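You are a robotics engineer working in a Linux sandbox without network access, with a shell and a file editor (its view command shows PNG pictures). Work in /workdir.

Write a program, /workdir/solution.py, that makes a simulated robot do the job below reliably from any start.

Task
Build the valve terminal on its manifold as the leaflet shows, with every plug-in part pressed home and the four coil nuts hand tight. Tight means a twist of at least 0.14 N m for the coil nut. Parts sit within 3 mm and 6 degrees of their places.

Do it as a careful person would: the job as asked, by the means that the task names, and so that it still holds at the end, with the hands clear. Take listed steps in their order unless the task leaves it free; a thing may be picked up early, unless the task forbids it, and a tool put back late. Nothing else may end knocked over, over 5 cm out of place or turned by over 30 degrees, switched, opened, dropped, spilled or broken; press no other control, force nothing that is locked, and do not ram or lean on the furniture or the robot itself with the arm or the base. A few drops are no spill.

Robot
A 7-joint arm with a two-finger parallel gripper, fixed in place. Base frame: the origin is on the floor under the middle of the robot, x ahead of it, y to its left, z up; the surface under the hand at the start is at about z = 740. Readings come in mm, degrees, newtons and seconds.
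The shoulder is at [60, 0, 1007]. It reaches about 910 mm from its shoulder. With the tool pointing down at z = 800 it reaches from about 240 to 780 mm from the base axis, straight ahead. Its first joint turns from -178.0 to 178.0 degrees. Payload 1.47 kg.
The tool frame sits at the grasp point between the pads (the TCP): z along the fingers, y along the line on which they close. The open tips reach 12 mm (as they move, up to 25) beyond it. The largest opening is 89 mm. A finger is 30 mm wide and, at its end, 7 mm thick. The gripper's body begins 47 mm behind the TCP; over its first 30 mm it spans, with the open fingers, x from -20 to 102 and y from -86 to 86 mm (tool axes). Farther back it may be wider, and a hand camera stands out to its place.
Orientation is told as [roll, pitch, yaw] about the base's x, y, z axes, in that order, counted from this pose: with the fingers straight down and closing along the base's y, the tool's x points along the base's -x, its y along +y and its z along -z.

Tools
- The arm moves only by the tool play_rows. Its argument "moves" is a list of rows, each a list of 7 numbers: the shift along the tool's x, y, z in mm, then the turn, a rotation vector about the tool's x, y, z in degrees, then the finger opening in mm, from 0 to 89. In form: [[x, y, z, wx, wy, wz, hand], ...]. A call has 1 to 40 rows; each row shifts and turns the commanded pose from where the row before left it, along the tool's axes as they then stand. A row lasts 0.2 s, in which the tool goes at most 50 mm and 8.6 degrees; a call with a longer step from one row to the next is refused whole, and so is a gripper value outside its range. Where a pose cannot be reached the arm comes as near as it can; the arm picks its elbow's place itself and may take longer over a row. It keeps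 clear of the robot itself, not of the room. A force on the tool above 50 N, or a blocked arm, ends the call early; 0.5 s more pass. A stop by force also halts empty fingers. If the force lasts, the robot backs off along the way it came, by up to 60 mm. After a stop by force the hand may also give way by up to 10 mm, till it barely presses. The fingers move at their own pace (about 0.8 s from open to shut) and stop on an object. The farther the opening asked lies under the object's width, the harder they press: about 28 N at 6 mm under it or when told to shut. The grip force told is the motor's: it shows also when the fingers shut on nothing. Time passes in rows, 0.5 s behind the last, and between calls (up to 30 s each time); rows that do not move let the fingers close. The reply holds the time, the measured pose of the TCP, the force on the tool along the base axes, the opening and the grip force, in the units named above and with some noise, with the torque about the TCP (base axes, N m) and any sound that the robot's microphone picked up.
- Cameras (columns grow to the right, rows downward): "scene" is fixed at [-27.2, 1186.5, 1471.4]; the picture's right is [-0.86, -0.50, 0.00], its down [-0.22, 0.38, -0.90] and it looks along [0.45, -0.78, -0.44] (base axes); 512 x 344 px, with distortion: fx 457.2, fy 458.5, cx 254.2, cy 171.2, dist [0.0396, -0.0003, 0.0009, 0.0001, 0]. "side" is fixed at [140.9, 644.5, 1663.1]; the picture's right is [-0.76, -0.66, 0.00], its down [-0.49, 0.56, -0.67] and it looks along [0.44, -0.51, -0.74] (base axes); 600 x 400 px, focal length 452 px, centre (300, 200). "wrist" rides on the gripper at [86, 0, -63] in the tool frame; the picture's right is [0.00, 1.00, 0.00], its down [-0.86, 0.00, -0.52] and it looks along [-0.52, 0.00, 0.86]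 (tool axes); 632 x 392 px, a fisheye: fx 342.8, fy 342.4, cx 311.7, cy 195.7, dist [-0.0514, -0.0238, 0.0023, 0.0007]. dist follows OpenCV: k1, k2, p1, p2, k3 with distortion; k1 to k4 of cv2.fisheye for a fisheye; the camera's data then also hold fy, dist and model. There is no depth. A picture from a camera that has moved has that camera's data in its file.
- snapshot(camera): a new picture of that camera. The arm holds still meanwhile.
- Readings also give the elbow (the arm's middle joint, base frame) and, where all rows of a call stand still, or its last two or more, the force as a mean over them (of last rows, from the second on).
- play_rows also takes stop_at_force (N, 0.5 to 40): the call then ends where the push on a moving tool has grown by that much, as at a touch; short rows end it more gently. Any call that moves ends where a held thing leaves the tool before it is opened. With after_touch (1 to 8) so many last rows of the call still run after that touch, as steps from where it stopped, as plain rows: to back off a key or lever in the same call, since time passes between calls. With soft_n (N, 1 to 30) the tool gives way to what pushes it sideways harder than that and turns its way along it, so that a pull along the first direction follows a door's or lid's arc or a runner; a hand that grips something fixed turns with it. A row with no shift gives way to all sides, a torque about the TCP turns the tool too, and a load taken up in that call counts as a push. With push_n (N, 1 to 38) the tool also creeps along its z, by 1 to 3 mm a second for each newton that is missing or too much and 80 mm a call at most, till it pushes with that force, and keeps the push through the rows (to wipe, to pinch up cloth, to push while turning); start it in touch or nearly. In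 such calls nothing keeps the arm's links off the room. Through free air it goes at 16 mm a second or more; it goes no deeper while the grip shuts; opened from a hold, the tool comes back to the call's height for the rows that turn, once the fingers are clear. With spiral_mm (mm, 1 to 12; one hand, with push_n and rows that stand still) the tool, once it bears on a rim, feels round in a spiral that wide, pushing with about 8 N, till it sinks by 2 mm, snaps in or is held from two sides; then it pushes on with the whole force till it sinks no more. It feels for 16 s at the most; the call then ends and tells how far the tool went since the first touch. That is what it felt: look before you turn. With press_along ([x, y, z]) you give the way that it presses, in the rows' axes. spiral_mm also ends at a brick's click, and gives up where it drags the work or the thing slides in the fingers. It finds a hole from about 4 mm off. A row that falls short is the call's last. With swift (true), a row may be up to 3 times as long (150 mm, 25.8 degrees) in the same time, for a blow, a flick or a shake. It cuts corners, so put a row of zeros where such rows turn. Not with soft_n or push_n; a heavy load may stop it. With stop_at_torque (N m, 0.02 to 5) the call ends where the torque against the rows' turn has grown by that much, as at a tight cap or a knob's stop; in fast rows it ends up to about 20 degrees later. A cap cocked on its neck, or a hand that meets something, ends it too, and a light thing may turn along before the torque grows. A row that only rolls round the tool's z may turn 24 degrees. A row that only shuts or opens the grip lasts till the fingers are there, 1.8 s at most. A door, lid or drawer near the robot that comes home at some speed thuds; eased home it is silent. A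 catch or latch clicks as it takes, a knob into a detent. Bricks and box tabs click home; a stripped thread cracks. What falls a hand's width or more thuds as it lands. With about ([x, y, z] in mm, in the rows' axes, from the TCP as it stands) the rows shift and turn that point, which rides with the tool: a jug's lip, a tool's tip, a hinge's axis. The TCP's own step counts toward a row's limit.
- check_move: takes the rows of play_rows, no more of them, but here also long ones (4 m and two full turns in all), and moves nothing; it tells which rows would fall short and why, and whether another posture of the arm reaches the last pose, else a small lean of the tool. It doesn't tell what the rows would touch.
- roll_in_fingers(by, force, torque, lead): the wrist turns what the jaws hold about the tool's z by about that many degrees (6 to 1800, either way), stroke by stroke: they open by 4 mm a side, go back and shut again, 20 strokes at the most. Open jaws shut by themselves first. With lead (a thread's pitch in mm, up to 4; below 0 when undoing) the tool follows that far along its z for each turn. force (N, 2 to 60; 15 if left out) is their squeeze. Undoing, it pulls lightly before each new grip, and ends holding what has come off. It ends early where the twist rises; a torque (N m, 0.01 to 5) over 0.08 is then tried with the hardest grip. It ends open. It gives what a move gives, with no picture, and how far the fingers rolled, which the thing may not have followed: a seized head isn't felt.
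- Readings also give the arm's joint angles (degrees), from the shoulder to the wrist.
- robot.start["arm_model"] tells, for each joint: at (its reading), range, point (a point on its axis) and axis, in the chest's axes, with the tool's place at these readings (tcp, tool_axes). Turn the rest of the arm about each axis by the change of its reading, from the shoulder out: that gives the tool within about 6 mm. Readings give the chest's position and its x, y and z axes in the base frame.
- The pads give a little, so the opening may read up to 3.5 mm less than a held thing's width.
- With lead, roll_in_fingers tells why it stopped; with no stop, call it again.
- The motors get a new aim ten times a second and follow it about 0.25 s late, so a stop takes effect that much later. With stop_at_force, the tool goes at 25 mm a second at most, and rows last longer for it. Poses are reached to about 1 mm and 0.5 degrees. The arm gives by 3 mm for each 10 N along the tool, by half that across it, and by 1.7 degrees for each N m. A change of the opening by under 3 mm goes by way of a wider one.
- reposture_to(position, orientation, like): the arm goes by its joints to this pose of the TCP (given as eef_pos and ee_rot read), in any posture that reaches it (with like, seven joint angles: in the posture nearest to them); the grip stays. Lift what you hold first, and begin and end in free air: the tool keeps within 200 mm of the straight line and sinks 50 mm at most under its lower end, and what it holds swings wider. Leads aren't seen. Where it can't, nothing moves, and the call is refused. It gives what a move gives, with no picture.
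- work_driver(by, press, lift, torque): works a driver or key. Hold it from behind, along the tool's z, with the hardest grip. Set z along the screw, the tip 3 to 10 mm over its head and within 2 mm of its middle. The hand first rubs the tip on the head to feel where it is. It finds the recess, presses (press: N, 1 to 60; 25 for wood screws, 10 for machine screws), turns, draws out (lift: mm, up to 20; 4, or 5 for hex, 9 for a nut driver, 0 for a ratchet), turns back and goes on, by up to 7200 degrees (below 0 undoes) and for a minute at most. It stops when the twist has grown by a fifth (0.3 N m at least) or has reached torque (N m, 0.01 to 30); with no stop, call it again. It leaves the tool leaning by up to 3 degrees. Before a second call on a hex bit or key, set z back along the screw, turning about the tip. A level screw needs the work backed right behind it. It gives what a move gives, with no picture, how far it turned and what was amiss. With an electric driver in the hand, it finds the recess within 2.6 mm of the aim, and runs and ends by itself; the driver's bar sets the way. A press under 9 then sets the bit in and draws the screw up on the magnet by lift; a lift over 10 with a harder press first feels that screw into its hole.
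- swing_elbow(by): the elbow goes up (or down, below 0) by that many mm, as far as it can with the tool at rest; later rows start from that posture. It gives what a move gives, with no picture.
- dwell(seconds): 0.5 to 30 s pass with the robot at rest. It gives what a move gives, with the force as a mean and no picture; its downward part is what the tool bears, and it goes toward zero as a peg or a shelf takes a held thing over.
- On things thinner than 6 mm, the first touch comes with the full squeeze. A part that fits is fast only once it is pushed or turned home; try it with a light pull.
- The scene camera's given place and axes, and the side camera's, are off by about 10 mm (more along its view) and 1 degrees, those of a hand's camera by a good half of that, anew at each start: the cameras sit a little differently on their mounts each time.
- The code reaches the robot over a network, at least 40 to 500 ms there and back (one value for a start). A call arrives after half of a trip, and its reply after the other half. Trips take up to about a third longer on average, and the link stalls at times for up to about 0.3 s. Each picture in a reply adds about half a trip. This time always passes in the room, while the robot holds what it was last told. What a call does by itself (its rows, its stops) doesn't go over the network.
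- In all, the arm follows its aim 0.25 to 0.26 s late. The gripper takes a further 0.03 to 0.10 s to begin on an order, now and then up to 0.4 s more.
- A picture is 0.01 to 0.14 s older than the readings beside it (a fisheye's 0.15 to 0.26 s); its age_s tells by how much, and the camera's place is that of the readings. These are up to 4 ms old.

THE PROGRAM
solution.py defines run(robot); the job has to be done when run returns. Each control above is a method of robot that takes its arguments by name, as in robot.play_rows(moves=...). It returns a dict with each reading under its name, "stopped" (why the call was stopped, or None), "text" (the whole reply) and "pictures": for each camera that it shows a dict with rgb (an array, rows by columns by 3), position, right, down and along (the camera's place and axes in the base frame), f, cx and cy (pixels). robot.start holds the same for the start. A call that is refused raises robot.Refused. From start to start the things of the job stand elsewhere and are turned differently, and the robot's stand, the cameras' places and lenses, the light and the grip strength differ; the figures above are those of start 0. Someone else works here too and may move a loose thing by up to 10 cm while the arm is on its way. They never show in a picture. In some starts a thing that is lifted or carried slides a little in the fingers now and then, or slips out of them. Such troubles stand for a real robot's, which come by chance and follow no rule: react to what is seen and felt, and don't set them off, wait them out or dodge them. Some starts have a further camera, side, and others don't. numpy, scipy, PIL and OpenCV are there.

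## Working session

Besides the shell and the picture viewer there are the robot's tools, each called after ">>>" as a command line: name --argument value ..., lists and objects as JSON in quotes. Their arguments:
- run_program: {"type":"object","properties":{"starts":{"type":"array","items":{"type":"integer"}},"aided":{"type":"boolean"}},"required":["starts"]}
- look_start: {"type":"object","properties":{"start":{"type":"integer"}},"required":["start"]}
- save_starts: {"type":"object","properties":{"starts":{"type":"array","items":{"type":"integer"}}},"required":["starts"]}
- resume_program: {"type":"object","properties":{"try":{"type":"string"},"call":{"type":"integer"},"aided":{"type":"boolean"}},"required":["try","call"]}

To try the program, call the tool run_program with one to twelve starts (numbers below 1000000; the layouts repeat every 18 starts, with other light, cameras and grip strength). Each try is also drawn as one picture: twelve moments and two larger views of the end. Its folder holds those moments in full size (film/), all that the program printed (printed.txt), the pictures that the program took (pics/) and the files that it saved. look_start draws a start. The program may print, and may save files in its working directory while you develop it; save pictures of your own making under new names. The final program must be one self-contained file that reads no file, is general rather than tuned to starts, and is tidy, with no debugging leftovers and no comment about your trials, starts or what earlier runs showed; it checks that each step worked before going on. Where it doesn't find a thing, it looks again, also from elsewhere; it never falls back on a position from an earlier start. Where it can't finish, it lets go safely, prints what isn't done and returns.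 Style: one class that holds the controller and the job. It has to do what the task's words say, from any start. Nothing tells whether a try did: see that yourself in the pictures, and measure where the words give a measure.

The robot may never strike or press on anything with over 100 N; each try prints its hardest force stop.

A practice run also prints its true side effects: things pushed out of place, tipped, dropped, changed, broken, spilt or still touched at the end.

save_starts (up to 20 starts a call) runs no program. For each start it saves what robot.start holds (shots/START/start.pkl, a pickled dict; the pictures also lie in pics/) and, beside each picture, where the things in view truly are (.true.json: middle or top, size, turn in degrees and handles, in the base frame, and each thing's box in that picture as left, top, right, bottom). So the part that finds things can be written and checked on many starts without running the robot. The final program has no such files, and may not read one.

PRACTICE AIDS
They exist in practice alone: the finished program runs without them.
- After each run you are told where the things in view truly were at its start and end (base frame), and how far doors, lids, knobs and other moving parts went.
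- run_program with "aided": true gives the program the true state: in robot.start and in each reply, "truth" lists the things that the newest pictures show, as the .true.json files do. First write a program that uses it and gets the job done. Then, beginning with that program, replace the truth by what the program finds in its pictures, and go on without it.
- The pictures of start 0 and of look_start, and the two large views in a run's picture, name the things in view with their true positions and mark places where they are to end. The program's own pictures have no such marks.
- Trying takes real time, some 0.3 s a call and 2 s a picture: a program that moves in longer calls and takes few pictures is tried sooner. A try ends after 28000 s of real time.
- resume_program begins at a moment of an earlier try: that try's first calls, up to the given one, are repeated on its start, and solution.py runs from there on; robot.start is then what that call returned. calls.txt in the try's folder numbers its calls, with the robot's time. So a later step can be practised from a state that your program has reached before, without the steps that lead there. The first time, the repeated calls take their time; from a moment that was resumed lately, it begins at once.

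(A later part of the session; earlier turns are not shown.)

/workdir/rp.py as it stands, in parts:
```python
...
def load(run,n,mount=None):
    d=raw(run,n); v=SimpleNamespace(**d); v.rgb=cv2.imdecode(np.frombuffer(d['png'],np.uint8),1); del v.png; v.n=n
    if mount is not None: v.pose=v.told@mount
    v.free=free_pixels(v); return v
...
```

```bash
cd /workdir && sed -n 330,630p job.py; cat hooks.py; cat lg.sh build.sh
```

```text
                poses = self.route_to(self.hover(grasp.tool, terrain, self.opening, 70), terrain, shifted(grasp.tool, 50 * UP), grasp.tool)
                if poses is not None:
                    return grasp, poses
                refused.append(grasp.tool)
        raise RuntimeError("the arm reaches no grasp")

    def pick(self, grasps):
        """Looks at a part once more from close by, grasps it and lifts it."""
        grasp, poses = self.reachable_grasp(grasps)
        part, before = grasp.part, grasp.part.pose
        self.follow(poses)
        if not self.confirm(part):
            self.look_round(middle_of(part))
            raise RuntimeError("it is not where it was")
        moved = middle_of(part) - apply(before, part.shape.middle)[0]
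        tool = shifted(grasp.tool, moved) if part.shape.round and abs(before[2, 2]) > 0.9 else part.pose @ inv(before) @ grasp.tool
        approach = unit(UP - tool[:3, 1] * tool[2, 1])
        self.opening = grasp.opening
        over = shifted(tool, 20 * approach + (max(self.aim[2, 3] - tool[2, 3], 60) - 20) * UP)
        self.move(over)
        self.settle_at(over)
        self.move(shifted(tool, 20 * approach), tool, stop_at_force=6)
        if norm((self.tool - tool)[:3, 3]) < 4:
            self.set_fingers(0)
        width = self.reply["width"]
        if not grasp.width - 4.5 < width < grasp.span + 2.5 or self.opening > 0:
            self.set_fingers(grasp.opening)
            self.rise(80)
            self.look_round(middle_of(part))
            raise RuntimeError("the fingers did not close on it")
        error, grasp.badly = inv(tool) @ self.tool, width > grasp.width + 2.5
        grasp.hold = grasp.hold @ pose_of(turn(turn_of(error) * LEFT), error[:3, 3] * (1, 0, 1))
        if grasp.badly:  # held across its corners, as it lay
            grasp.hold, grasp.width = inv(part.pose) @ self.tool, round(width)
        self.loose = [other for other in self.loose if other is not part]
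        self.held = grasp
        self.move(shifted(self.aim, 15 * UP), step=6)

    def release(self):
        width, self.held = self.held.width, None
        self.ease_off(min(width + RELEASE, 89))

    def park(self):
        """Sets the held part down on a bare place."""
        terrain, grasp = self.terrain(), self.held
        for spot in open_spots(terrain, self.manifold, self.tool[:3, 3])[:200:20]:
            cost, pose = parking(terrain, grasp, spot)
            if np.isfinite(cost) and self.route_to(shifted(pose @ grasp.hold, 70 * UP), terrain):
                break
        self.travel(shifted(pose @ grasp.hold, 70 * UP), terrain)
        self.look_in_hand()
        tool = pose @ grasp.hold
        self.settle_at(shifted(tool, 60 * UP))
        if not self.move(shifted(tool, 4 * UP), stop_at_force=3):
            self.move(shifted(tool, -8 * UP), step=1, stop_at_force=1.5)
        self.loose.append(make_thing(grasp.part.shape, pose, grasp.part.kind))
        self.release()
        self.rise(70)
        if grasp.badly or grasp.part.shape.twins:
            self.look_round(spot)

    def touch(self, tool, terrain):
        """Brings the closed finger tips to just over a pose."""
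        self.opening = 0
        self.travel(self.hover(tool, terrain, 0, 30), terrain)
        self.settle_at(shifted(tool, (self.aim[2, 3] - tool[2, 3]) * UP))
        self.move(shifted(tool, 2 * UP), stop_at_force=3)

    def drag(self, part):
        """Slides a boxed-in part into the open, with the closed finger tips pressed on its top."""
        cost, tool, way = dragging(self.terrain(part), part)
        if np.isfinite(cost):
            self.touch(tool, self.terrain())
            self.push_down(5)
            self.play([np.r_[2.5 * way @ self.aim[:3, :3], 0, 0, 0]] * 20, push_n=5, stop_at_force=15)
            self.rise(70)
        self.look_round(middle_of(part) + 25 * way)

    def pose_for(self, goal, terrain):
        """The tool's pose with the held part at its goal, or None if it needs another hold."""
        cost, tool = placing(terrain, self.held, goal)
        return tool if np.isfinite(cost) and not self.held.badly else None

    def bring_over(self, goal):
        """Takes the held part to just over where it enters; gives the tool's pose at the goal, or None if it needs another hold."""
        terrain, entry, is_nut = self.terrain(), self.held.part.shape.entry, self.held.part.kind == "nut"
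        tool = self.pose_for(goal, terrain)
        if tool is not None:
            self.travel(shifted(tool, (entry + 40) * UP), terrain)
            self.look_in_hand()
            tool = self.pose_for(goal, terrain)
        if tool is not None:
            self.travel(shifted(tool, (entry + 40) * UP), terrain)
            touched = self.move(shifted(tool, (entry + 8) * UP), stop_at_force=3) or self.settle_at(shifted(tool, (entry + 2.5) * UP), stop_at_force=3)
            if touched and (not is_nut or self.comes_off()):
                self.withdraw("it touched something too soon")
        return tool

    def withdraw(self, reason):
        self.held.badly = True
        self.rise(45)
        self.fail(reason)

    def plug_in(self, tool):
        """Feels the held part onto its pins, stem or port and pushes it home."""
        entry, force, snaps = self.held.part.shape.entry, 8 if self.held.part.kind == "coil" else 13, self.snaps
        self.push_down(force, 12, spiral_mm=4)
        if self.snaps <= snaps:
            self.push_down(force, soft_n=2)
        if self.snaps <= snaps and self.tool[2, 3] - tool[2, 3] > max(entry - 8, 3):
            self.withdraw("it did not go in")
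        self.release()
        self.rise(60)

    def press(self, thing):
        """Presses a built part home with the closed finger tips."""
        terrain, skin = self.terrain(), apply(thing.pose, thing.shape.skin)
        top = skin[skin[:, 2] > skin[:, 2].max() - 1].mean(0)
        top[2] = height_at(terrain, top, 8)
        self.touch(pose_of(self.manifold[:3, :3] @ turn(180 * UP) @ DOWN, top + tip_depth(0) * UP), terrain)
        self.push_down(16)
        self.rise(50)

    def press_home(self, goal):
        """Presses the plug-in parts, from the goal outward, till all are heard to be home; always the valve under a new nut."""
        for nearness, thing in enumerate(sorted(self.plugged, key=lambda thing: norm(np.subtract(thing.place, goal.place)[:2]))):
            if self.snaps < len(self.plugged) or (goal.kind == "nut" and nearness == 0):
                self.press(thing)

    def roll(self, degrees, step, axis=UP, **options):
        count = int(abs(degrees) / step) + 1
        return self.play([np.r_[0, 0, 0, axis * degrees / count]] * count + [STILL] * 2, **options)

    def comes_off(self):
        """Lifts the held nut off its stem; one that has caught the thread holds back or bears the valve, and is put back."""
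        holds_back = self.move(shifted(self.aim, 12 * UP), step=1, stop_at_force=3)
        self.play([STILL] * 5)
        if holds_back or self.reply["mean force"][2] < -1.1:
            self.push_down(5)
            return False
        return True

    def turn_nut_over(self):
        """Takes away a held nut that has slid past the thread: it takes it from one side only."""
        flip, middle = turn(180 * LEFT), PARTS["nut"].middle
        self.held.hold, self.held.badly = pose_of(flip, middle - flip @ middle) @ self.held.hold, False
        self.rise(45)
        raise RuntimeError("it is upside down")

    def start_nut(self, tool):
        """Gives the held nut its first turn, about its own axis; it has caught the thread if it sinks a little."""
        nut = inv(self.held.hold)
        self.push_down(3, 6)
        touching = self.tool[2, 3]
        self.roll(310, 8.3, -nut[:3, 2], about=nut[:3, 3].tolist(), push_n=3, press_along=(-nut[:3, 2]).tolist(), stop_at_torque=0.1)
        if self.tool[2, 3] - tool[2, 3] < 2 and self.comes_off():
            self.turn_nut_over()
        if touching - self.tool[2, 3] < 0.4 and self.comes_off():
            self.withdraw("it did not catch the thread")
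        self.held = None
        self.ease_off(NUT_CLEAR)

    def regrip_nut(self, nut, twist, opening):
        """Takes a new hold of a nut on its thread, with the finger tips well above the coil."""
        tool = upright_tool(nut.pose[:3, 3] + (6 + tip_depth(22)) * UP, twist)
        self.move(upright_tool(tool[:3, 3], self.twist))
        self.roll(self.twist - twist, 23)
        self.settle_at(tool)
        self.set_fingers(opening)
        if abs(self.reply["width"] - 21.5) > 3:
            self.set_fingers(NUT_CLEAR)
            self.rise(60)
            self.fail("it is not on its thread")

    def tighten(self, nut):
        """Runs a started nut down with a light grip, then tightens it slowly with a firm one."""
        seated = False
        for _ in range(12):
            self.regrip_nut(nut, 200 if seated else 345, 0 if seated else 17.3)
            resists = self.roll(94, 2.5, stop_at_torque=TIGHT) if seated else self.roll(330, 23, push_n=3, stop_at_torque=0.08)
            if seated and resists:
                self.roll(8, 0.5, stop_at_torque=TIGHT + 0.05)  # a little more, as far as the grip holds
                self.ease_off(NUT_CLEAR)
                self.rise(60)
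                return
            self.ease_off(NUT_CLEAR)
            seated = resists
        self.regrip_nut(nut, 180, 0)
        self.held = SimpleNamespace(part=nut, hold=inv(nut.pose) @ self.tool, width=22, most_lean=0, badly=False)
        if self.comes_off():
            self.turn_nut_over()
        self.release()
        self.rise(60)
        self.fail("it does not get tight")

    # ------------------------------------------------------------ the steps

    def fetch(self, goal):
        """Picks up a part that has fallen on the manifold, or else one for the goal; makes room round it if need be."""
        strays = [part for part in self.loose if part.kind and inside(OVER_DECK, apply(inv(self.manifold), middle_of(part)))[0]]
        parts = strays[:1] or [part for part in self.loose if part.kind == goal.kind]
        grasps = self.plan_grasps(parts, goal.pose if parts[0].kind == goal.kind else None)
        part = grasps[0].part if grasps else parts[0]
        self.tried.append(part)
        if sum(overlap(part, other) for other in self.tried) > 4:
            self.tried = []
            self.survey(mistaken=[part])
        elif grasps:
            self.pick(grasps)
            self.tried = []
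        else:
            self.drag(part)

    def build_in(self, goal):
        """Builds the held part in; one that is not next or needs another hold is only set down."""
        tool = self.bring_over(goal.pose) if self.held.part.kind == goal.kind else None
        if tool is None:
            self.park()
            return
        if goal.kind == "nut":
            self.start_nut(tool)
        else:
            self.plug_in(tool)
        self.secure(goal)

    def secure(self, goal):
        """Tightens or presses home a part that has been put in its place, and looks whether it sits there."""
        if goal.kind == "nut":
            self.tighten(goal)
        goal.done = True
        self.press_home(goal)
        goal.done = self.sits(goal)
        self.snaps = len(self.plugged)
        if not goal.done:
            self.look_round(middle_of(goal))
            raise RuntimeError("it does not sit in its place")

    def recover(self):
        """Looks what has become of the parts round the last mishap; one may have fallen into its place."""
        place, goal = self.mishaps[-1], self.unbuilt[0]
        self.mishaps = [other for other in self.mishaps if norm((other - place)[:2]) > 30]
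        self.review([thing for thing in self.built if norm((middle_of(thing) - place)[:2]) < 75])
        if goal is self.unbuilt[0] and norm((middle_of(goal) - place)[:2]) < 40 and self.inspect(goal) < 11:
            self.set_fingers(NUT_CLEAR)
            self.travel(upright_tool(middle_of(goal) + 75 * UP, 345), self.terrain())
            self.secure(goal)
        else:
            self.look_round(place)

    def advance(self, goal):
        """Does the next thing that the goal calls for."""
        if self.held:
            self.build_in(goal)
        elif self.mishaps:
            self.recover()
        elif self.missing() - self.unfound or not any(part.kind == goal.kind for part in self.loose):
            self.survey()
        else:
            self.fetch(goal)
        if not self.unbuilt:
            self.review(self.goals)

    def build(self):
        self.find_manifold()
        tries = Counter()
        while self.unbuilt:
            goal = self.unbuilt[0]
            tries[goal.place] += 1
            if tries[goal.place] > 40 or self.surveys > 9:
                raise RuntimeError(f"the {goal.kind} could not be built in")
            try:
                self.advance(goal)
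            except (RuntimeError, ValueError, self.robot.Refused) as trouble:
                print(f"{goal.kind}: {trouble}")

    def let_go(self):
        """Sets down what the hand still holds, on a bare place or else right below, and takes the hand clear."""
        for _ in range(3):
            with contextlib.suppress(RuntimeError, self.robot.Refused):
                if self.held:
                    self.park()
        with contextlib.suppress(RuntimeError):
            if self.held:
                self.move(shifted(self.aim, (self.manifold[2, 3] - self.aim[2, 3]) * UP), stop_at_force=2)
                self.release()
        self.rise(60)

    def run(self):
        try:
            self.build()
        except Exception as trouble:
            print(f"Stopped, as {trouble}. Not done: {', '.join(goal.kind for goal in self.unbuilt)}.")
        self.let_go()


def run(robot):
    ValveTerminal(robot).run()


# ================= dev hooks (not in the final file)
import time as _t, pickle as _p, resource as _r, traceback as _tb
CAP = 2900
np.set_printoptions(suppress=True, precision=1, linewidth=250)
_F = open('log.txt', 'w', buffering=1); _S = SimpleNamespace(snaps=0, depth=0, t=0, n=0, calls=0, job=None, truth=None, view=None)
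def L(*a): print(f'{_S.calls:4d} {_S.t:6.0f}', ' ' * _S.depth, *a, file=_F)
_STD = ('pictures','truth','text','elbow','chest position','chest axes','joint angles','time_s','wrist','scene','side',"joints allow a turn about the tool's z of",'stopped','eef_pos','ee_rot','force','mean force','ft_torque','width','finger_force','arm_model')
class _Proxy:
    def __init__(s, r): s.r = r; s.start = r.start; s.Refused = r.Refused
    def __getattr__(s, name):
        def f(**k):
            _S.calls += 1; o = getattr(s.r, name)(**k); _S.t = o.get('time_s', _S.t)
            if _S.t > CAP: raise KeyboardInterrupt('time cap')
            if 'truth' in o: _S.truth = o['truth']
            _S.snaps += ('snap' in str(o.get('heard'))) - ('pop' in str(o.get('heard')))
            if name == 'check_move':
                if 'would fall short' in o: L('. check', o['text'][:230].replace('\n', ' '))
            elif name != 'snapshot':
                opt = {a: (np.round(b, 2).tolist() if a != 'moves' else len(b)) for a, b in k.items() if a not in ('press_along', 'about')}
                L('.', opt, o['eef_pos'], o['ee_rot'], 'F', o.get('mean force', o['force']), 'J', *np.round(o['joint angles'])[[0, 1, 2, 6]].astype(int), 'Tz', o['ft_torque'][2], 'w', o['width'], o['finger_force'], ('STOP ' + str(o['stopped'])[:90]) if o['stopped'] else '', {a: b for a, b in o.items() if a not in _STD} or '')
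            return o
        return f
def _true(kind, place):
    name = {'coil': 'solenoid coil', 'nut': 'coil nut'}.get(kind, 'air valve' if 'valve' in kind else kind)
    c = [t for t in _S.truth or [] if t['name'] == name]
    return min(c, key=lambda t: norm(np.array(t['centre']) - place)) if c else None
def _err(kind, pose):
    c = apply(pose, PARTS[kind].middle)[0]; t = _true(kind, c)
    if not t: return ''
    return f"ERR {c - t['centre']} yaw {0 if PARTS[kind].round else (np.degrees(np.arctan2(pose[1, 0], pose[0, 0])) - t['yaw'] - 90 + 180) % 360 - 180:.1f} tilt {angle(pose[:3, 2], UP):.0f}/{t['tilt']}"
def _wrap(name, before=None, after=None):
    f = getattr(ValveTerminal, name)
    def g(self, *a, **k):
        L('>', name, before(self, *a, **k) if before else ''); _S.depth += 1; c = _t.process_time(); _S.where = getattr(_S, 'where', []) + [name]
        try: r = f(self, *a, **k)
        except Exception as e: L('!!', name, repr(e)); raise
        finally: _S.depth -= 1; _S.where.pop()
        if after: L('<', name, after(self, r, *a, **k), f'cpu {_t.process_time() - c:.1f}')
        return r
    setattr(ValveTerminal, name, g)
def _rel(j, p): return apply(inv(j.manifold), p)[0].round()
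def _state(j):
    c = lambda ts: [(t.kind, t.pose) for t in ts]
    return dict(manifold=j.manifold, mount=j.mount, balance=j.balance, furn=[t.pose for t in j.furnishings], loose=c(j.loose), built=c(j.built), done=[g.done for g in j.goals], surveys=j.surveys, unfound=j.unfound,
                held=j.held and (j.held.part.kind, j.held.hold, j.held.width, j.held.most_lean), opening=j.opening, calls=_S.calls)
_look = ValveTerminal.look
def _l(self):
    v = _look(self); _S.n += 1; _S.view = v
    d = {k: x for k, x in vars(v).items() if k not in ('rgb', 'free')}; d.update(png=cv2.imencode('.png', v.rgb)[1].tobytes(), truth=_S.truth, where=list(_S.where), state=_state(self), subject=getattr(_S, 'subject', None))
    _p.dump(d, open(f'v{_S.n:03d}.pkl', 'wb')); L('picture', _S.n); return v
ValveTerminal.look = _l
_fit = fit_edges
def fit_edges(shape, pose, views, *a, **k):
    r = _fit(shape, pose, views, *a, **k); _S.met = r[1]
    if _S.where[-1] in ('find_manifold', 'calibrate'): L('met', round(r[1], 2), r[0][:3, 3], r[2][:3, 3])
    return r
_ag = agreement
def agreement(*a):
    _S.ag = _ag(*a); return _S.ag
_ff = find_furnishing
def find_furnishing(*a):
    r = _ff(*a); L('furnishing', _rel(_S.job, r[0][:3, 3]), round(r[1], 2)); return r
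def _subj(j, t): _S.subject = (t.kind, t.pose); _S.pose = t.pose; return f'{t.kind} {_rel(j, middle_of(t))}'
def _h0(j): _S.hold = j.held.hold; return ''
def _h1(j, r):
    d = inv(j.held.hold) @ _S.hold; mid = j.held.part.shape.middle
    return f"badly {j.held.badly} met {_S.met:.2f} moved {(apply(inv(j.held.hold), mid) - apply(inv(_S.hold), mid))[0]} pitch {turn_of(d)[1]:.1f} new {_err(j.held.part.kind, j.tool @ inv(j.held.hold))} old {_err(j.held.part.kind, j.tool @ inv(_S.hold))}"
_found = lambda j, r, *a, **k: f"{len(j.loose)} missing {dict(j.missing())} " + '; '.join(f'{p.kind} {_rel(j, middle_of(p))} {_err(p.kind, p.pose)}' for p in j.loose if _true(p.kind, middle_of(p)) and norm(_true(p.kind, middle_of(p))['centre'] - middle_of(p)) > 2.5)
_wrap('find_manifold'); _wrap('survey', None, _found); _wrap('look_round', lambda j, p: _rel(j, p), _found)
_wrap('confirm', _subj, lambda j, r, p: f'{r} met {_S.met:.2f} rate {_S.ag[0]:.0f} moved {(p.pose - _S.pose)[:3, 3]} {_err(p.kind, p.pose)}')
_wrap('look_in_hand', _h0, _h1); _wrap('inspect', _subj, lambda j, r, t: f'{r:.1f} met {_S.met:.2f} {_err(t.kind, t.pose)}')
_wrap('plan_grasps', None, lambda j, r, *a: len(r))
_wrap('reachable_grasp', None, lambda j, r, *a: f'{r[0].part.kind} {_rel(j, middle_of(r[0].part))} cost {r[0].cost:.1f} lean {angle(r[0].hold[:3, 2], -UP):.0f} tilt {angle(r[0].tool[:3, 2], -UP):.0f} twist {to_polar(r[0].tool)[5]:.0f} w {r[0].width}/{r[0].opening} hold {r[0].hold[:3, 3]}')
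_wrap('fetch', lambda j, g: f'{g.kind} ========'); _wrap('advance')
_wrap('plug_in', lambda j, t: f'home z {t[2, 3]:.1f} off {(j.tool - t)[:3, 3]}', lambda j, r, t: j.snaps)
_wrap('tighten', None, lambda j, r, t: f"{r} coil {_err('coil', shifted(t.pose, -26 * UP))} nut {_err('nut', t.pose)}")
_wrap('comes_off', None, lambda j, r: r)
for _n in ('pick', 'park', 'bring_over', 'press', 'start_nut', 'drag', 'recover', 'go_home', 'review', 'let_go'):
    if hasattr(ValveTerminal, _n): _wrap(_n)
def run(robot):
    _S.where = ['run']; j = _S.job = ValveTerminal(_Proxy(robot))
    try:
        RESUME(j) if 'RESUME' in globals() else j.run()
        if 'AFTER' in globals() and not j.unbuilt: AFTER(j)
    except BaseException: L(_tb.format_exc()); print(_tb.format_exc()[-500:])
    print('snaps', _S.snaps, 'time', round(_S.t), 'cpu', round(_t.process_time()), 'MB', _r.getrusage(0).ru_maxrss // 1024, 'pics', _S.n)
#!/bin/sh
# lg.sh RUN_START [from call] [to call]: digest of a log
grep -E "< (confirm|look_in_hand|inspect|survey|look_round|reachable|tighten|comes_off)|!! advance|====|> (park|drag|recover|go_home|review)" /workdir/runs/$1/log.txt | awk -v a=${2:-0} -v b=${3:-99999} '$1>=a && $1<=b' | sed 's/ cpu [0-9.]*$//; s/  */ /g' | cut -c1-200
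#!/bin/sh
# build.sh dev [extra files] | final
cd /workdir
if [ "$1" = final ]; then cat core.py find.py plan.py job.py > solution.py; else shift; cat core.py find.py plan.py job.py hooks.py "$@" > solution.py; fi
python3 -m py_compile solution.py
```

```bash
cd /workdir && ./lg.sh 023_start2001 | head -70
```

```text
 0 0 > go_home 
 3 8 > go_home 
 78 105 < survey 17 missing {} red valve [-52. 205. 28.] ERR [ 0.4 0.1 -6.2] yaw -0.4 tilt 0/0
 78 105 > fetch bus module ========
 79 105 < reachable_grasp bus module [112. 212. 26.] cost 0.2 lean 0 tilt 0 twist 127 w 34/52 hold [ 0. 0. 37.4]
 81 136 < confirm True met 0.86 rate 45 moved [0.1 0.4 0. ] ERR [-0.3 0.5 0.4] yaw -0.0 tilt 0/0
 89 149 < look_in_hand badly False met 0.74 moved [-0. -0. 0.2] pitch -0.0 new ERR [-0.6 -0.6 0.3] yaw -0.2 tilt 0/0 old ERR [-0.6 -0.6 0.5] yaw -0.2 tilt 0/0
 97 177 !! advance RuntimeError('it did not go in')
 97 177 > park 
 101 183 < look_in_hand badly True met 0.75 moved [-0. -0. 0.] pitch -0.0 new ERR [-0.1 0.8 -0.3] yaw 0.1 tilt 0/0 old ERR [-0.1 0.8 -0.2] yaw 0.1 tilt 0/0
 122 216 < look_round 17 missing {} red valve [-52. 205. 28.] ERR [ 0.4 0.1 -6.2] yaw -0.4 tilt 0/0
 122 216 > recover 
 122 216 > review 
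 134 241 < inspect inf met 0.11 ERR [160.1 340.8 34.4] yaw 120.0 tilt 0/0
 146 260 < look_round 16 missing {'red valve': 1} 
 245 397 < survey 17 missing {} red valve [-52. 205. 28.] ERR [ 0.5 -0.1 -6.2] yaw -1.5 tilt 0/0
 245 397 > fetch bus module ========
 246 397 < reachable_grasp bus module [-160. -200. 26.] cost 0.2 lean 0 tilt 0 twist 100 w 34/52 hold [ 0. 0. 37.4]
 248 430 < confirm True met 0.85 rate 27 moved [0. 0.1 0. ] ERR [ 0.1 -0. 0.4] yaw 0.1 tilt 0/0
 259 448 < look_in_hand badly False met 0.72 moved [-0.3 -0. 0.2] pitch 0.3 new ERR [-0.6 -0.5 -0. ] yaw 0.1 tilt 0/0 old ERR [-0.3 -0.5 0.2] yaw 0.1 tilt 0/0
 266 475 !! advance RuntimeError('it did not go in')
 266 475 > park 
 270 482 < look_in_hand badly True met 0.70 moved [-0. 0. 0.1] pitch -0.1 new ERR [ 0.3 0.4 -0.5] yaw -0.1 tilt 0/1 old ERR [ 0.3 0.4 -0.4] yaw -0.1 tilt 0/1
 290 513 < look_round 17 missing {} red valve [-52. 205. 28.] ERR [ 0.5 -0.1 -6.2] yaw -1.5 tilt 0/0
 290 513 > recover 
 290 513 > review 
 302 538 < inspect inf met 0.07 ERR [160.1 340.8 34.4] yaw 140.0 tilt 0/0
 314 557 < look_round 17 missing {} 
 314 557 > fetch bus module ========
 315 557 < reachable_grasp bus module [-160. -200. 26.] cost 0.2 lean 0 tilt 0 twist 80 w 34/52 hold [ 0. 0. 37.4]
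 317 564 < confirm True met 0.87 rate 25 moved [0.3 0.2 0. ] ERR [ 0.5 -0.3 0.4] yaw 0.0 tilt 0/0
 325 579 < look_in_hand badly False met 0.76 moved [-0.1 0. 6. ] pitch -0.5 new ERR [-0.1 0.2 0.1] yaw 0.1 tilt 0/0 old ERR [-0.1 0.2 6.1] yaw 0.1 tilt 0/0
 332 601 !! advance RuntimeError('it did not go in')
 332 601 > park 
 336 607 < look_in_hand badly True met 0.79 moved [ 0. -0. -0.1] pitch -0.2 new ERR [ 0.4 -0. -0.3] yaw -0.3 tilt 0/0 old ERR [ 0.4 -0. -0.4] yaw -0.3 tilt 0/0
 358 642 < look_round 17 missing {} 
 358 642 > recover 
 358 642 > review 
 370 667 < inspect inf met 0.09 ERR [160.1 340.8 34.4] yaw 120.0 tilt 0/0
 382 685 < look_round 17 missing {} 
 382 685 > fetch bus module ========
 383 685 < reachable_grasp bus module [-160. -200. 26.] cost 0.2 lean 0 tilt 0 twist 100 w 34/52 hold [ 0. 0. 37.4]
 385 693 < confirm True met 0.87 rate 41 moved [0.2 0.1 0. ] ERR [ 0.4 -0.5 0.4] yaw 0.1 tilt 0/0
 393 709 < look_in_hand badly False met 0.72 moved [-0.1 0. 0.2] pitch 0.2 new ERR [-0.3 -0. 0.3] yaw -0.0 tilt 0/1 old ERR [-0.2 0. 0.5] yaw -0.1 tilt 1/1
 400 732 !! advance RuntimeError('it did not go in')
 400 732 > park 
 404 737 < look_in_hand badly True met 0.69 moved [-0.1 -0. 0.1] pitch 0.1 new ERR [0.1 0.5 0.1] yaw 0.2 tilt 0/0 old ERR [0.2 0.4 0.3] yaw 0.2 tilt 0/0
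 423 769 < look_round 17 missing {} 
 423 769 > recover 
 423 769 > review 
 435 794 < inspect inf met 0.08 ERR [160.1 341.8 34.4] yaw 60.0 tilt 0/0
 447 813 < look_round 17 missing {} 
 447 813 > fetch bus module ========
 448 813 < reachable_grasp bus module [-160. -200. 26.] cost 0.2 lean 0 tilt 0 twist 159 w 34/52 hold [ 0. 0. 37.4]
 450 821 < confirm True met 0.83 rate 41 moved [-0.1 0.1 0. ] ERR [0.2 0.5 0.4] yaw -0.4 tilt 0/0
 458 835 < look_in_hand badly False met 0.72 moved [-0.3 0. 5.4] pitch -0.6 new ERR [-0.3 0.5 -0.2] yaw -0.0 tilt 0/1 old ERR [-0.1 0.5 5.2] yaw 0.0 tilt 0/1
 465 861 !! advance RuntimeError('it did not go in')
 465 861 > park 
 469 867 < look_in_hand badly True met 0.74 moved [-0.1 -0. 0.1] pitch -0.1 new ERR [ 0.6 -0. -0.1] yaw 0.4 tilt 0/0 old ERR [ 0.5 -0.1 -0. ] yaw 0.4 tilt 0/0
 488 898 < look_round 17 missing {} 
 488 898 > recover 
 488 898 > review 
 500 923 < inspect inf met 0.09 ERR [160.1 340.8 34.4] yaw 120.0 tilt 0/0
 512 942 < look_round 17 missing {} 
 512 942 > fetch bus module ========
 513 942 < reachable_grasp bus module [-160. -200. 26.] cost 0.2 lean 0 tilt 0 twist 100 w 34/52 hold [ 0. 0. 37.4]
 515 949 < confirm True met 0.84 rate 41 moved [0. 0.3 0. ] ERR [ 0.4 -0. 0.4] yaw 0.0 tilt 0/0
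 522 963 < look_in_hand badly False met 0.74 moved [-0.2 0. 0.2] pitch 0.2 new ERR [-0.6 -0.3 0.1] yaw -0.0 tilt 0/0 old ERR [-0.4 -0.3 0.3] yaw -0.0 tilt 0/0
 530 986 !! advance RuntimeError('it did not go in')
 530 986 > park 
```

```bash
cd /workdir && cat find.py
```

```text
# ---------------------------------------------------------------- colours

BENCH_RGB, TRAY_RGB = (120, 100, 78), (187, 182, 152.6)  # pictures are balanced to show these colours
# paint, weight, then mean and spread of brightness, and mean, trend with brightness and spread of both hues
COLOURS = (
    ("table", 4.0, 4.70, 0.16, 0.161, -0.06, 0.016, -0.216, 0.10, 0.024),
    ("table", 1.0, 4.30, 0.25, 0.190, -0.06, 0.022, -0.265, 0.10, 0.035),
    ("tray", 2.0, 5.20, 0.13, 0.027, -0.01, 0.009, -0.170, 0.06, 0.014),
    ("shade", 0.6, 4.80, 0.30, 0.045, -0.05, 0.016, -0.225, 0.13, 0.028),
    ("grey", 1.0, 4.40, 0.30, 0.004, -0.07, 0.022, -0.100, 0.09, 0.030),
    ("white", 0.7, 5.00, 0.28, 0.022, -0.05, 0.016, -0.120, 0.09, 0.020),
    ("white", 0.4, 5.38, 0.18, -0.018, 0.00, 0.016, -0.055, 0.02, 0.024),
    ("black", 1.0, 3.30, 0.36, 0.055, -0.03, 0.050, -0.125, 0.02, 0.070),
    ("black", 0.6, 3.98, 0.17, -0.012, 0.00, 0.020, -0.026, 0.01, 0.024),
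    ("brass", 0.5, 4.00, 0.30, 0.220, -0.16, 0.030, -0.630, 0.25, 0.090),
    ("brass", 0.5, 4.80, 0.32, 0.116, -0.03, 0.020, -0.500, 0.07, 0.055),
    ("brass", 0.1, 5.40, 0.20, 0.060, -0.20, 0.040, -0.330, 0.30, 0.080),
    ("blue", 1.0, 4.17, 0.45, -0.360, -0.10, 0.115, 0.380, 0.10, 0.095),
    ("green", 1.0, 4.05, 0.45, -0.520, -0.03, 0.150, -0.420, 0.19, 0.065),
    ("yellow", 1.0, 4.30, 0.40, 0.235, -0.10, 0.030, -0.940, 0.35, 0.115),
    ("red", 1.0, 4.00, 0.45, 0.830, -0.17, 0.160, -0.190, 0.18, 0.065),
)
ALIKE = (("grey", "white", 45), ("grey", "black", 45), ("brass", "yellow", 45), ("white", "shade", 60), ("tray", "shade", 100))


def paint_shares(rgb):
    """For each paint and pixel, how likely the pixel shows that paint."""
    light, redness, blueness = np.moveaxis(colour_features(rgb), -1, 0)
    shares = np.zeros((len(PAINTS), *light.shape), np.float32)
    for paint, weight, mean, spread, red, red_trend, red_spread, blue, blue_trend, blue_spread in COLOURS:
        step = light - mean
        off = (step / spread) ** 2 + ((redness - red - red_trend * step) / red_spread) ** 2
        off += ((blueness - blue - blue_trend * step) / blue_spread) ** 2
        shares[PAINTS.index(paint)] += weight / (spread * red_spread * blue_spread) / (1 + off / 5) ** 4
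    return shares / shares.sum(0)


def colour_balance(views, points, standard):
    """Gains for red, green and blue that give most of the points a standard colour."""
    seen = [cv2.blur(np.float32(view.rgb), (5, 5)).reshape(-1, 3)[pixels(view.free, project(view, points))]
            [in_sight(view, points) & (norm(points - view.pose[:3, 3], axis=1) < 450)] for view in views]
    logs = np.log(np.vstack(seen) + 1)
    light = logs.mean(1, keepdims=True)
    return np.float32(standard / (np.exp(np.median(logs - light, 0) + np.median(light)) - 1))


def rate_paints(view, balance):
    """Rates each pixel for each paint, from -40 (another paint) to 60 (this one); 0 tells nothing."""
    shares = paint_shares(cv2.GaussianBlur(view.rgb * balance, (3, 3), 0.6))
    rates = 100 * shares - 40
    for *pair, likeness in ALIKE:
        for own, other in itertools.permutations(map(PAINTS.index, pair)):
            rates[own] += likeness * shares[other]
    rates[:, view.rgb.max(-1) >= 250] = -40 * (np.array(PAINTS) == "black")[:, None]
    rates[PAINTS.index("shiny")] = 0
    view.rates = (rates * view.free).astype(np.int8)


def mask_paints(view, clutter):
    """clutter: (thing, paints) pairs; where the thing shows, these paints are no sign of a loose part."""
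    rays = rays_of(view, grid(np.arange(1, view.free.shape[0], 3), np.arange(1, view.free.shape[1], 3))[:, ::-1])
    for thing, paints in clutter:
        back = inv(thing.pose)
        shown = first_hit(thing.shape, apply(back, view.pose[:3, 3]), rays @ back[:3, :3].T) < np.inf
        shown = cv2.resize(np.uint8(shown).reshape((view.free.shape[0] + 1) // 3, -1), view.free.shape[::-1])
        shown = cv2.dilate(shown, np.ones((5, 5))) > 0
        for paint in map(PAINTS.index, paints):
            view.rates[paint][shown] = view.rates[paint][shown].clip(None, 0)


def rays_of(view, spots):
    flat = (spots - view.centre) / view.focal
    angles = np.linspace(0, 1.3, 80)
    theta = np.interp(norm(flat, axis=1), angles * np.polyval(view.lens, angles**2), angles)
    return np.c_[unit(flat) * np.sin(theta)[:, None], np.cos(theta)] @ view.pose[:3, :3].T


def skin_rates(shape, poses, view, every=1):
    """For each pose and skin point: the rate of its paint at its pixel, and the area that it shows."""
    sight = np.einsum("mji,mj->mi", poses[:, :3, :3], view.pose[:3, 3] - poses[:, :3, 3]) - shape.middle
    spots = pixels(view.free, project(view, apply(poses, shape.skin[::every])))
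    return view.rates.reshape(len(PAINTS), -1)[shape.paints[::every], spots], shape.shows[(sight @ SIGHTS.T).argmax(1), ::every]


def paint_score(shape, poses, views, every=1):
    """How much of the shape's skin, less what speaks against it, the pictures show at each pose."""
    return sum(np.multiply(*skin_rates(shape, poses, view, every)).sum(1) for view in views) * every / 100 / len(views)


def agreement(thing, views, others=()):
    """The mean rate of a thing's skin and the share of it in sight; what other things explain is left out."""
    total = shown = whole = 1e-9
    for view in views:
        (rates,), (areas,) = skin_rates(thing.shape, thing.pose[None], view)
        eye = view.pose[:3, 3]
        rates = rates * ~hidden_by(others, eye + 2 * (apply(thing.pose, thing.shape.skin) - eye), eye)
        total, shown, whole = total + areas @ rates, shown + areas @ (rates != 0), whole + areas.sum()
    return total / shown, shown / whole


def climb(shape, pose, views, spread, rounds=8, axes=np.eye(3), every=1):
    """Improves a pose's paint score by trying ever smaller shifts along and turns about the given axes."""
    steps = np.random.default_rng(0).normal(size=(rounds, 18, 6)) * spread
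    for shrink, half in zip(np.geomspace(1, 0.2, rounds), steps):
        tries = np.r_[half, -half] * shrink
        order = np.argsort(-paint_score(shape, nudged(shape, pose, tries, axes), views, every))
        pose = nudged(shape, pose, np.array([0.4, 0.27, 0.18, 0.1, 0.05]) @ tries[order[:5]], axes)
    return pose


# ---------------------------------------------------------------- finding things


def find_furnishing(shape, pose, views):
    """The pose of a tray or the leaflet within some 10 cm of the given one, and the share of its edges met."""
    poses = nudged(shape, pose, grid(np.arange(-100, 101, 25), np.arange(-100, 101, 25), [0], [0], [0], (-16, 0, 16)))
    pose = climb(shape, poses[paint_score(shape, poses, views, 6).argmax()], views, (20, 20, 0, 0, 0, 7), 12, every=3)
    fits = [fit_edges(shape, shifted(pose, aside * LEFT), views, (10, 10, 0.01, 0.01, 0.01, 3), (6, 4, 3, 2)) for aside in (-18, -9, 0, 9, 18)]
    return max(fits, key=lambda fit: fit[1])[:2]


def resting(shape, axes, place):
    """The pose with these axes whose middle is over the place and whose lowest point is at its height."""
    lowest = (axes[..., 2, :] @ shape.corners.T).min(-1)
    return pose_of(axes, place - (axes @ shape.middle) * (1, 1, 0) - lowest[..., None] * UP)


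def lying_axes(shape, propped=False):
    """The ways in which a part can lie on a level surface or, if propped, at any angle."""
    ways = []
    for up in np.r_[shape.rests, SIGHTS[5::10]] if propped else shape.rests:
        yaws = np.arange(0, 1 if shape.round and abs(up[2]) > 0.99 else 360, 20)
        ways += list(turn(yaws[:, None] * UP) @ turn(turn_between(up + 1e-6 * LEFT, UP)))
    return np.array(ways)


def facing_views(views, point, blinds):
    """The nearest views that show the point."""
    around = point + grid((-12, 12), (-12, 12), [0])
    views = [view for view in views if in_sight(view, around).all() and not hidden_by(blinds, point[None], view.pose[:3, 3])[0]]
    return sorted(views, key=lambda view: norm(view.pose[:3, 3] - point))[:8]


def alike(shape, a, b):
    return angle(a[:, 2], b[:, 2]) < 50 and (shape.round or angle(a[:, 0], b[:, 0]) < 50)


def overlap(a, b, share=0.1):
    core = a.shape.middle + 0.7 * (a.shape.skin[::5] - a.shape.middle)
    return inside(b.shape, apply(inv(b.pose) @ a.pose, core)).mean() > share


def guesses_at(kind, place, views, propped):
    """A few different ways in which a part of this kind may lie at the place, scored by its paints."""
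    shape, ways, spread = PARTS[kind], lying_axes(PARTS[kind], propped), (4, 4, 4, 9, 9, 9) if propped else (4, 4, 0, 0, 0, 7)
    poses = resting(shape, ways[:, None], place + grid((-1, 0, 1), (-1, 0, 1), [0]) * shape.radius / 5)
    scores = paint_score(shape, poses.reshape(-1, 4, 4), views[:4], 5).reshape(len(ways), -1)
    best = scores.max(1)
    upright = np.where(ways[:, 2, 2] > 0.99, best, -np.inf).argmax()
    picks, guesses = [upright] if shape.round else [upright, (upright + 9) % 18], []  # a box also turned end for end
    for way in np.argsort(-best):
        if len(picks) < 5 and best[way] > 0.6 * best.max() and not any(alike(shape, ways[way], ways[pick]) for pick in picks):
            picks.append(way)
    for way in picks if best.max() > 0 else ():
        guess = make_thing(shape, climb(shape, poses[way, scores[way].argmax()], views, spread, 7, every=3), kind)
        guess.views, guess.met = views, None
        guess.score = paint_score(shape, guess.pose[None], views)[0] * (1.15 if guess.pose[2, 2] > 0.99 else 1)
        guesses.append(guess)
    return guesses


def leaning_fit(shape, pose, views, others):
    """A guessed pose fitted to the edges at any tilt and height, and the share of them met."""
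    pose = climb(shape, pose, views, (2, 2, 2, 7, 7, 4), 8, every=2)
    return fit_edges(shape, pose, views, (4, 4, 4, 12, 12, 12), (3, 3, 2, 2), others)[:2]


def settled(shape, pose, views, others, floor):
    """A guessed pose fitted to the edges: lying level or, where the floor has a step, leaning."""
    level = resting(shape, pose[:3, :3], grounded(floor, apply(pose, shape.middle)[0]))
    level = climb(shape, level, views, (1.5, 1.5, 0, 0, 0, 4), 5, every=2)
    level, met, _ = fit_edges(shape, level, views, (4, 4, 0.01, 0.01, 0.01, 8), (3, 2, 2), others)
    if np.ptp(height_at(floor, apply(level, shape.middle + 1.3 * (shape.corners - shape.middle)))) < 2:
        return level, met
    leaning, met_leaning = leaning_fit(shape, level, views, others)
    differs = 4 < angle(leaning[:3, :3] @ level[2, :3], UP) < 35 or leaning[2, 3] - level[2, 3] > 2
    return (leaning, met_leaning) if differs and met_leaning > met + 0.05 else (level, met)


def marked_pose(part, views, others):
    """Of the poses in which a part has the same outline, the one whose light mark the views show best."""
    shape, mark = part.shape, make_shape(part.shape.prisms[-1:], 1.2, 10)
    outer = ~inside(make_solid(shape.prisms[:-1]), mark.skin + 0.1 * mark.normals)
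    poses = [part.pose @ pose_of(twin, shape.middle - twin @ shape.middle) for twin in shape.twins]
    scores = 12.0 * (np.array(poses)[:, 2, 2] > 0.9)
    for view in views:
        eye, light = view.pose[:3, 3], colour_features(view.rgb)[..., 0].ravel()
        usual = np.median(light[pixels(view.free, project(view, apply(part.pose, shape.skin)))])
        for i, pose in enumerate(poses):
            points = apply(pose, mark.skin[outer])
            facing = (unit(eye - points) * (mark.normals[outer] @ pose[:3, :3].T)).sum(1).clip(0)
            seen = facing * in_sight(view, points) * ~hidden_by(others, points, eye)
            scores[i] += seen @ (light[pixels(view.free, project(view, points))] - usual - 0.5)
    return poses[scores.argmax()]


def height_over(thing, view, others):
    """How high over its pose the view shows a thing; inf if it does not show it."""
    shape = thing.shape
    steps = grid([0], [0], np.arange(-2, 14, 0.5), [0], [0], [0] if shape.round else np.arange(-6, 7, 1.5))
    start = nudged(shape, thing.pose, steps[seek_edges(shape, thing.pose, view, steps, np.eye(3), others).argmax()])
    pose, met, _ = fit_edges(shape, start, [view], (0.1, 0.1, 1, 0.1, 0.1, 2), (3, 3), others)
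    points = apply(pose, shape.skin)
    (rates,), (areas,) = skin_rates(shape, pose[None], view)
    seen = areas * in_sight(view, points) * ~hidden_by(others, points, view.pose[:3, 3])
    rate = seen @ rates / (seen.sum() + 1e-9)
    return pose[2, 3] - thing.pose[2, 3] if met + rate / 200 > 0.48 and seen.sum() > 0.3 * areas.sum() else np.inf


def likely_places(shape, count, views, places, sights):
    """The places on the grid over which most views show the shape's main paints."""
    own, signs = np.flatnonzero(np.bincount(shape.paints)[:PAINTS.index("shade")] > 0.1 * len(shape.paints)), []
    rates = [view.rates[own].max(0).ravel() for view in views]
    for height, spots in sights.items():
        if height < shape.corners[:, 2].max():
            seen = sum(np.float32(view.free.ravel()[at]) for view, at in zip(views, spots))
            sign = (sum(np.float32(rate[at]) for rate, at in zip(rates, spots)) - 10) / seen.clip(3) - 40 * (seen < 2)
            signs.append(cv2.GaussianBlur(np.float32(sign), (0, 0), shape.radius / 16))
    signs = (np.max(signs, 0) + np.mean(signs, 0)) / 2
    peaks = (signs == cv2.dilate(signs, np.ones((7, 7)))) & (signs > -15)
    return places[peaks][np.argsort(-signs[peaks])[:count + 20]]


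def find_parts(views, wanted, places, floor, blinds, known, least, propped=False):
    """The wanted parts (a Counter of kinds) that lie on a grid of places, among fixed blinds and known loose parts."""
    places, guesses, found = grounded(floor, places), [], []
    bare = ~np.any([inside(thing.shape, apply(inv(thing.pose), places + 12 * UP)) for thing in blinds[:2]], 0)
    sights = {height: [np.int32(pixels(view.free, project(view, places + height * UP)) * bare * (norm(places - view.pose[:3, 3], axis=-1) < 540))
                       for view in views] for height in (8, 20, 34)}
    fit = leaning_fit if propped else functools.partial(settled, floor=floor)
    for kind, count in wanted.items():
        for place in likely_places(PARTS[kind], count, views, places, sights):
            facing = facing_views(views, place + 14 * UP, blinds)
            guesses += guesses_at(kind, place, facing, propped) if len(facing) > 1 else []
    guesses.sort(key=lambda guess: -guess.score)
    for guess in guesses:
        if any(overlap(guess, thing) for thing in known + found) or any(overlap(guess, thing, 0.6) for thing in blinds):
            continue
        rate, share = agreement(guess, guess.views, known + found)
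        rivals = [rival for rival in guesses if rival.met is None and rival.score > 0.75 * guess.score and overlap(rival, guess)][:5]
        if rate < 12 or share < 0.15 or not rivals:
            continue
        for rival in rivals:
            rival.pose, rival.met = fit(rival.shape, rival.pose, guess.views, blinds + known + found)
            rival.worth = paint_score(rival.shape, rival.pose[None], guess.views)[0] * rival.met * (1.3 if rival.pose[2, 2] > 0.9 else 1)
            rival.worth *= not any(overlap(rival, thing, 0.2) for thing in blinds)
        best = max(rivals, key=lambda rival: rival.worth)
        rate, share = agreement(best, best.views, known + found)
        if best.met + rate / 200 > least and rate > 12 and share > 0.15 and best.worth > 0:
            best.worth *= share
            best.pose = marked_pose(best, best.views, blinds + known + found) if best.shape.twins else best.pose
            found.append(best)
    found.sort(key=lambda part: -part.worth)
    return [make_thing(part.shape, part.pose, kind) for kind, count in wanted.items()
            for part in [part for part in found if part.kind == kind][:count]]
```

```bash
cd /workdir && awk '$1>=86 && $1<=98' runs/023_start2001/log.txt | cut -c1-260; ls runs/023_start2001 | head; ls runs/023_start2001/film
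```

```text
  86    146     . {'moves': 4} [645.1, 150.5, 793.2] [0.1, 0.1, 140.8] F [-0.7, 0.0, 0.2] J 25 38 -12 48 Tz 0.0 w 34.0 27.3  
  86    146  > advance 
  86    146   > bring_over 
  88    149    . {'moves': 13} [534.2, 78.5, 859.9] [0.3, 0.0, 179.8] F [-0.07, -0.03, -1.02] J 20 10 -10 8 Tz 0.01 w 34.0 27.7  
  88    149    > look_in_hand 
  89    149     picture 28
  89    149    < look_in_hand badly False met 0.74 moved [-0.  -0.   0.2] pitch -0.0 new ERR [-0.6 -0.6  0.3] yaw -0.2 tilt 0/0 old ERR [-0.6 -0.6  0.5] yaw -0.2 tilt 0/0 cpu 0.1
  91    152    . {'moves': 7} [534.1, 78.6, 860.2] [0.3, 0.0, 179.8] F [0.49, -0.03, -1.29] J 19 10 -10 8 Tz 0.01 w 34.0 27.8  
  92    154    . {'moves': 2, 'stop_at_force': 3} [534.2, 78.9, 829.1] [0.3, 0.0, 179.8] F [-0.1, -0.8, -1.6] J 19 14 -10 8 Tz -0.03 w 34.0 27.4  
  93    155    . {'moves': 2, 'stop_at_force': 3} [533.2, 78.6, 822.2] [0.0, 0.2, 179.8] F [-0.4, 0.4, -1.2] J 19 14 -10 7 Tz 0.02 w 34.0 27.6  
  94    156    . {'moves': 2, 'stop_at_force': 3} [534.1, 79.1, 822.9] [0.0, 0.2, -179.7] F [0.6, 0.0, -1.0] J 19 14 -10 7 Tz 0.01 w 34.0 27.8  
  94    156   > plug_in home z 813.0 off [0.2 0.3 9.9]
  95    174    . {'moves': 12, 'push_n': 13, 'spiral_mm': 4} [531.3, 78.7, 820.8] [0.1, 0.3, -178.2] F [0.48, -0.16, 7.14] J 18 14 -9 6 Tz -0.03 w 34.0 27.6  {'the tool went since the first touch': [-3.5, -0.7, 0.0]}
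  96    176    . {'moves': 8, 'push_n': 13, 'soft_n': 2} [531.5, 78.6, 820.7] [0.1, 0.2, -179.3] F [-1.34, -1.67, 11.78] J 18 14 -9 6 Tz 0.01 w 34.0 28.3  
  97    177    . {'moves': 2} [529.5, 79.3, 858.7] [0.2, 0.0, -179.3] F [-0.2, 0.1, -0.5] J 18 10 -9 8 Tz 0.01 w 34.0 27.5  
  97    177    !! plug_in RuntimeError('it did not go in')
  97    177   !! advance RuntimeError('it did not go in')
  97    177  > advance 
  97    177   > bring_over 
  97    177   > park 
calls.txt
film
film.png
log.txt
pics
printed.txt
solution.py
v001.pkl
v002.pkl
v003.pkl
00_0s.png
01_45s.png
02_86s.png
03_144s.png
04_218s.png
05_305s.png
06_503s.png
07_703s.png
08_918s.png
09_1075s.png
10_1256s.png
11_1401s.png
```

```bash
cd /workdir && cat rp.py; cat t43.py; grep -E "met |furnishing" runs/023_start2001/log.txt | head -8; python3 - <<'E'
import pickle,cv2,numpy as np
ims=[]
for n in (28,3,4,5,6,7):
    d=pickle.load(open(f'runs/023_start2001/v{n:03d}.pkl','rb'))
    ims.append(cv2.imdecode(np.frombuffer(d['png'],np.uint8),1)[...,::-1])
    if n==28:
        for t in d['truth']: print(t['name'],t.get('centre'),t.get('yaw'),t.get('tilt'))
        print(d['state']['manifold'])
cv2.imwrite('v/m.png',np.vstack([np.hstack(ims[i:i+2]) for i in (0,2,4)]))
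E
```

```text
"""replay helpers for dev runs"""
import od
from od import *
exec(open('/workdir/job.py').read(),od.__dict__)
ValveTerminal=od.ValveTerminal
T=make_thing
def raw(run,n): return rec(f'/workdir/runs/{run}/v{n:03d}.pkl')
def load(run,n,mount=None):
    d=raw(run,n); v=SimpleNamespace(**d); v.rgb=cv2.imdecode(np.frombuffer(d['png'],np.uint8),1); del v.png; v.n=n
    if mount is not None: v.pose=v.told@mount
    v.free=free_pixels(v); return v
def goals(j,done): j.goals=[SimpleNamespace(kind=k,shape=PARTS[k],place=p,pose=j.manifold@pose_of(place=p),done=d) for (k,p),d in zip(STEPS,done)]
def job(run,n):
    s=raw(run,n)['state']; j=ValveTerminal.__new__(ValveTerminal); mk=lambda l:[T(PARTS[k],p,k) for k,p in l]
    j.manifold,j.mount,j.balance,j.opening=s['manifold'],s['mount'],s['balance'],s['opening']; j.surveys=s.get('surveys',1); j.unfound=s.get('unfound',Counter()); goals(j,s.get('done') or [any(k==b and norm((j.manifold@pose_of(place=pl)-p)[:3,3])<1 for b,p in s['built']) for k,pl in STEPS])
    j.furnishings=[T(sh,p) for (sh,_),p in zip(FURNISHINGS,s['furn'])]; j.loose=mk(s['loose']); h=s['held']
    j.held=h and SimpleNamespace(part=T(PARTS[h[0]],None,h[0]),hold=h[1],width=h[2],most_lean=h[3]); return j
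def groups(run,word):
    """picture numbers of each survey / look_round"""
    out=[];cur=None
    for l in open(f'/workdir/runs/{run}/log.txt'):
        w=l.split()
        if len(w)<4: continue
        if w[2]=='>' and w[3]==word: cur=[]; out.append(cur)
        elif w[2]=='<' and w[3]==word: cur=None
        elif w[2]=='picture' and cur is not None: cur.append(int(w[3]))
    return [g for g in out if g]
def show(v,path=None):
    return v.rgb[...,::-1]
from rp import *
run='019_start1012'
g=groups(run,'survey'); print([ (x[0],x[-1]) for x in g], groups(run,'look_round'))
j=job(run,g[1][0]); P=np.array([733,-162,769.])
print('leaflet', (inv(j.manifold)@j.furnishings[0].pose)[:3,3], apply(inv(j.furnishings[0].pose),P), apply(inv(j.manifold),P))
crops=[]
for n in g[1]+g[2]:
    v=load(run,n)
    if in_sight(v,P[None])[0] and norm(v.pose[:3,3]-P)<420:
        u=project(v,P[None])[0].astype(int); im=cv2.copyMakeBorder(v.rgb,60,60,60,60,cv2.BORDER_CONSTANT)
        c=cv2.resize(im[u[1]:u[1]+120,u[0]:u[0]+120],None,fx=2,fy=2,interpolation=cv2.INTER_CUBIC); cv2.putText(c,str(n),(3,15),0,.5,(255,0,0)); crops.append(c)
        t=[t for t in v.truth if t['name']=='blanking plate']
print(len(crops),t)
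crops=crops[:12]+[crops[0]*0]*(-len(crops[:12])%4)
cv2.imwrite('v/m.png',np.vstack([np.hstack(crops[i:i+4]) for i in range(0,len(crops),4)])[...,::-1])
  78    105   met 0.61 [534.  -62.1 740. ] [-1.5 -2.1  3.3]
  78    105   met 0.67 [534.1 -62.2 740.3] [-1.5 -1.8  3.2]
  78    105    furnishing [222.  41.   5.] 0.97
  78    105    furnishing [-15. 387.  -0.] 0.54
  78    105    furnishing [  50. -309.   -0.] 0.59
  81    136     < confirm True met 0.86 rate 45 moved [0.1 0.4 0. ] ERR [-0.3  0.5  0.4] yaw -0.0 tilt 0/0 cpu 0.1
  89    149    < look_in_hand badly False met 0.74 moved [-0.  -0.   0.2] pitch -0.0 new ERR [-0.6 -0.6  0.3] yaw -0.2 tilt 0/0 old ERR [-0.6 -0.6  0.5] yaw -0.2 tilt 0/0 cpu 0.1
 101    183    < look_in_hand badly True met 0.75 moved [-0. -0.  0.] pitch -0.0 new ERR [-0.1  0.8 -0.3] yaw 0.1 tilt 0/0 old ERR [-0.1  0.8 -0.2] yaw 0.1 tilt 0/0 cpu 0.1
solenoid coil [674.0, -206.0, 753.0] 95.0 0
solenoid coil [604.0, -567.0, 753.0] 178.0 0
solenoid coil [417.0, -439.0, 753.0] -127.0 0
solenoid coil [328.0, -173.0, 753.0] 101.0 0
air valve [680.0, -98.0, 768.0] -30.0 0
coil nut [378.0, -37.0, 746.0] -35.0 0
air valve [727.0, 209.0, 768.0] -2.0 0
coil nut [742.0, -457.0, 746.0] 152.0 0
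air valve [752.0, 397.0, 768.0] -135.0 0
coil nut [416.0, -554.0, 746.0] 28.0 0
air valve [482.0, 143.0, 774.0] -26.0 0
coil nut [722.0, -304.0, 746.0] -61.0 0
blanking plate [434.0, 353.0, 754.0] -158.0 0
bus module [535.0, 79.0, 847.0] -90.0 0
silencer [478.0, -317.0, 768.0] -152.0 0
silencer [495.0, -481.0, 768.0] -85.0 0
[[ 9.99999980e-01  1.75490479e-04 -9.56028260e-05  5.34051577e+02]
 [-1.75478594e-04  9.99999977e-01  1.24313710e-04 -6.21703914e+01]
 [ 9.56246396e-05 -1.24296931e-04  9.99999988e-01  7.40281778e+02]
 [ 0.00000000e+00  0.00000000e+00  0.00000000e+00  1.00000000e+00]]
```

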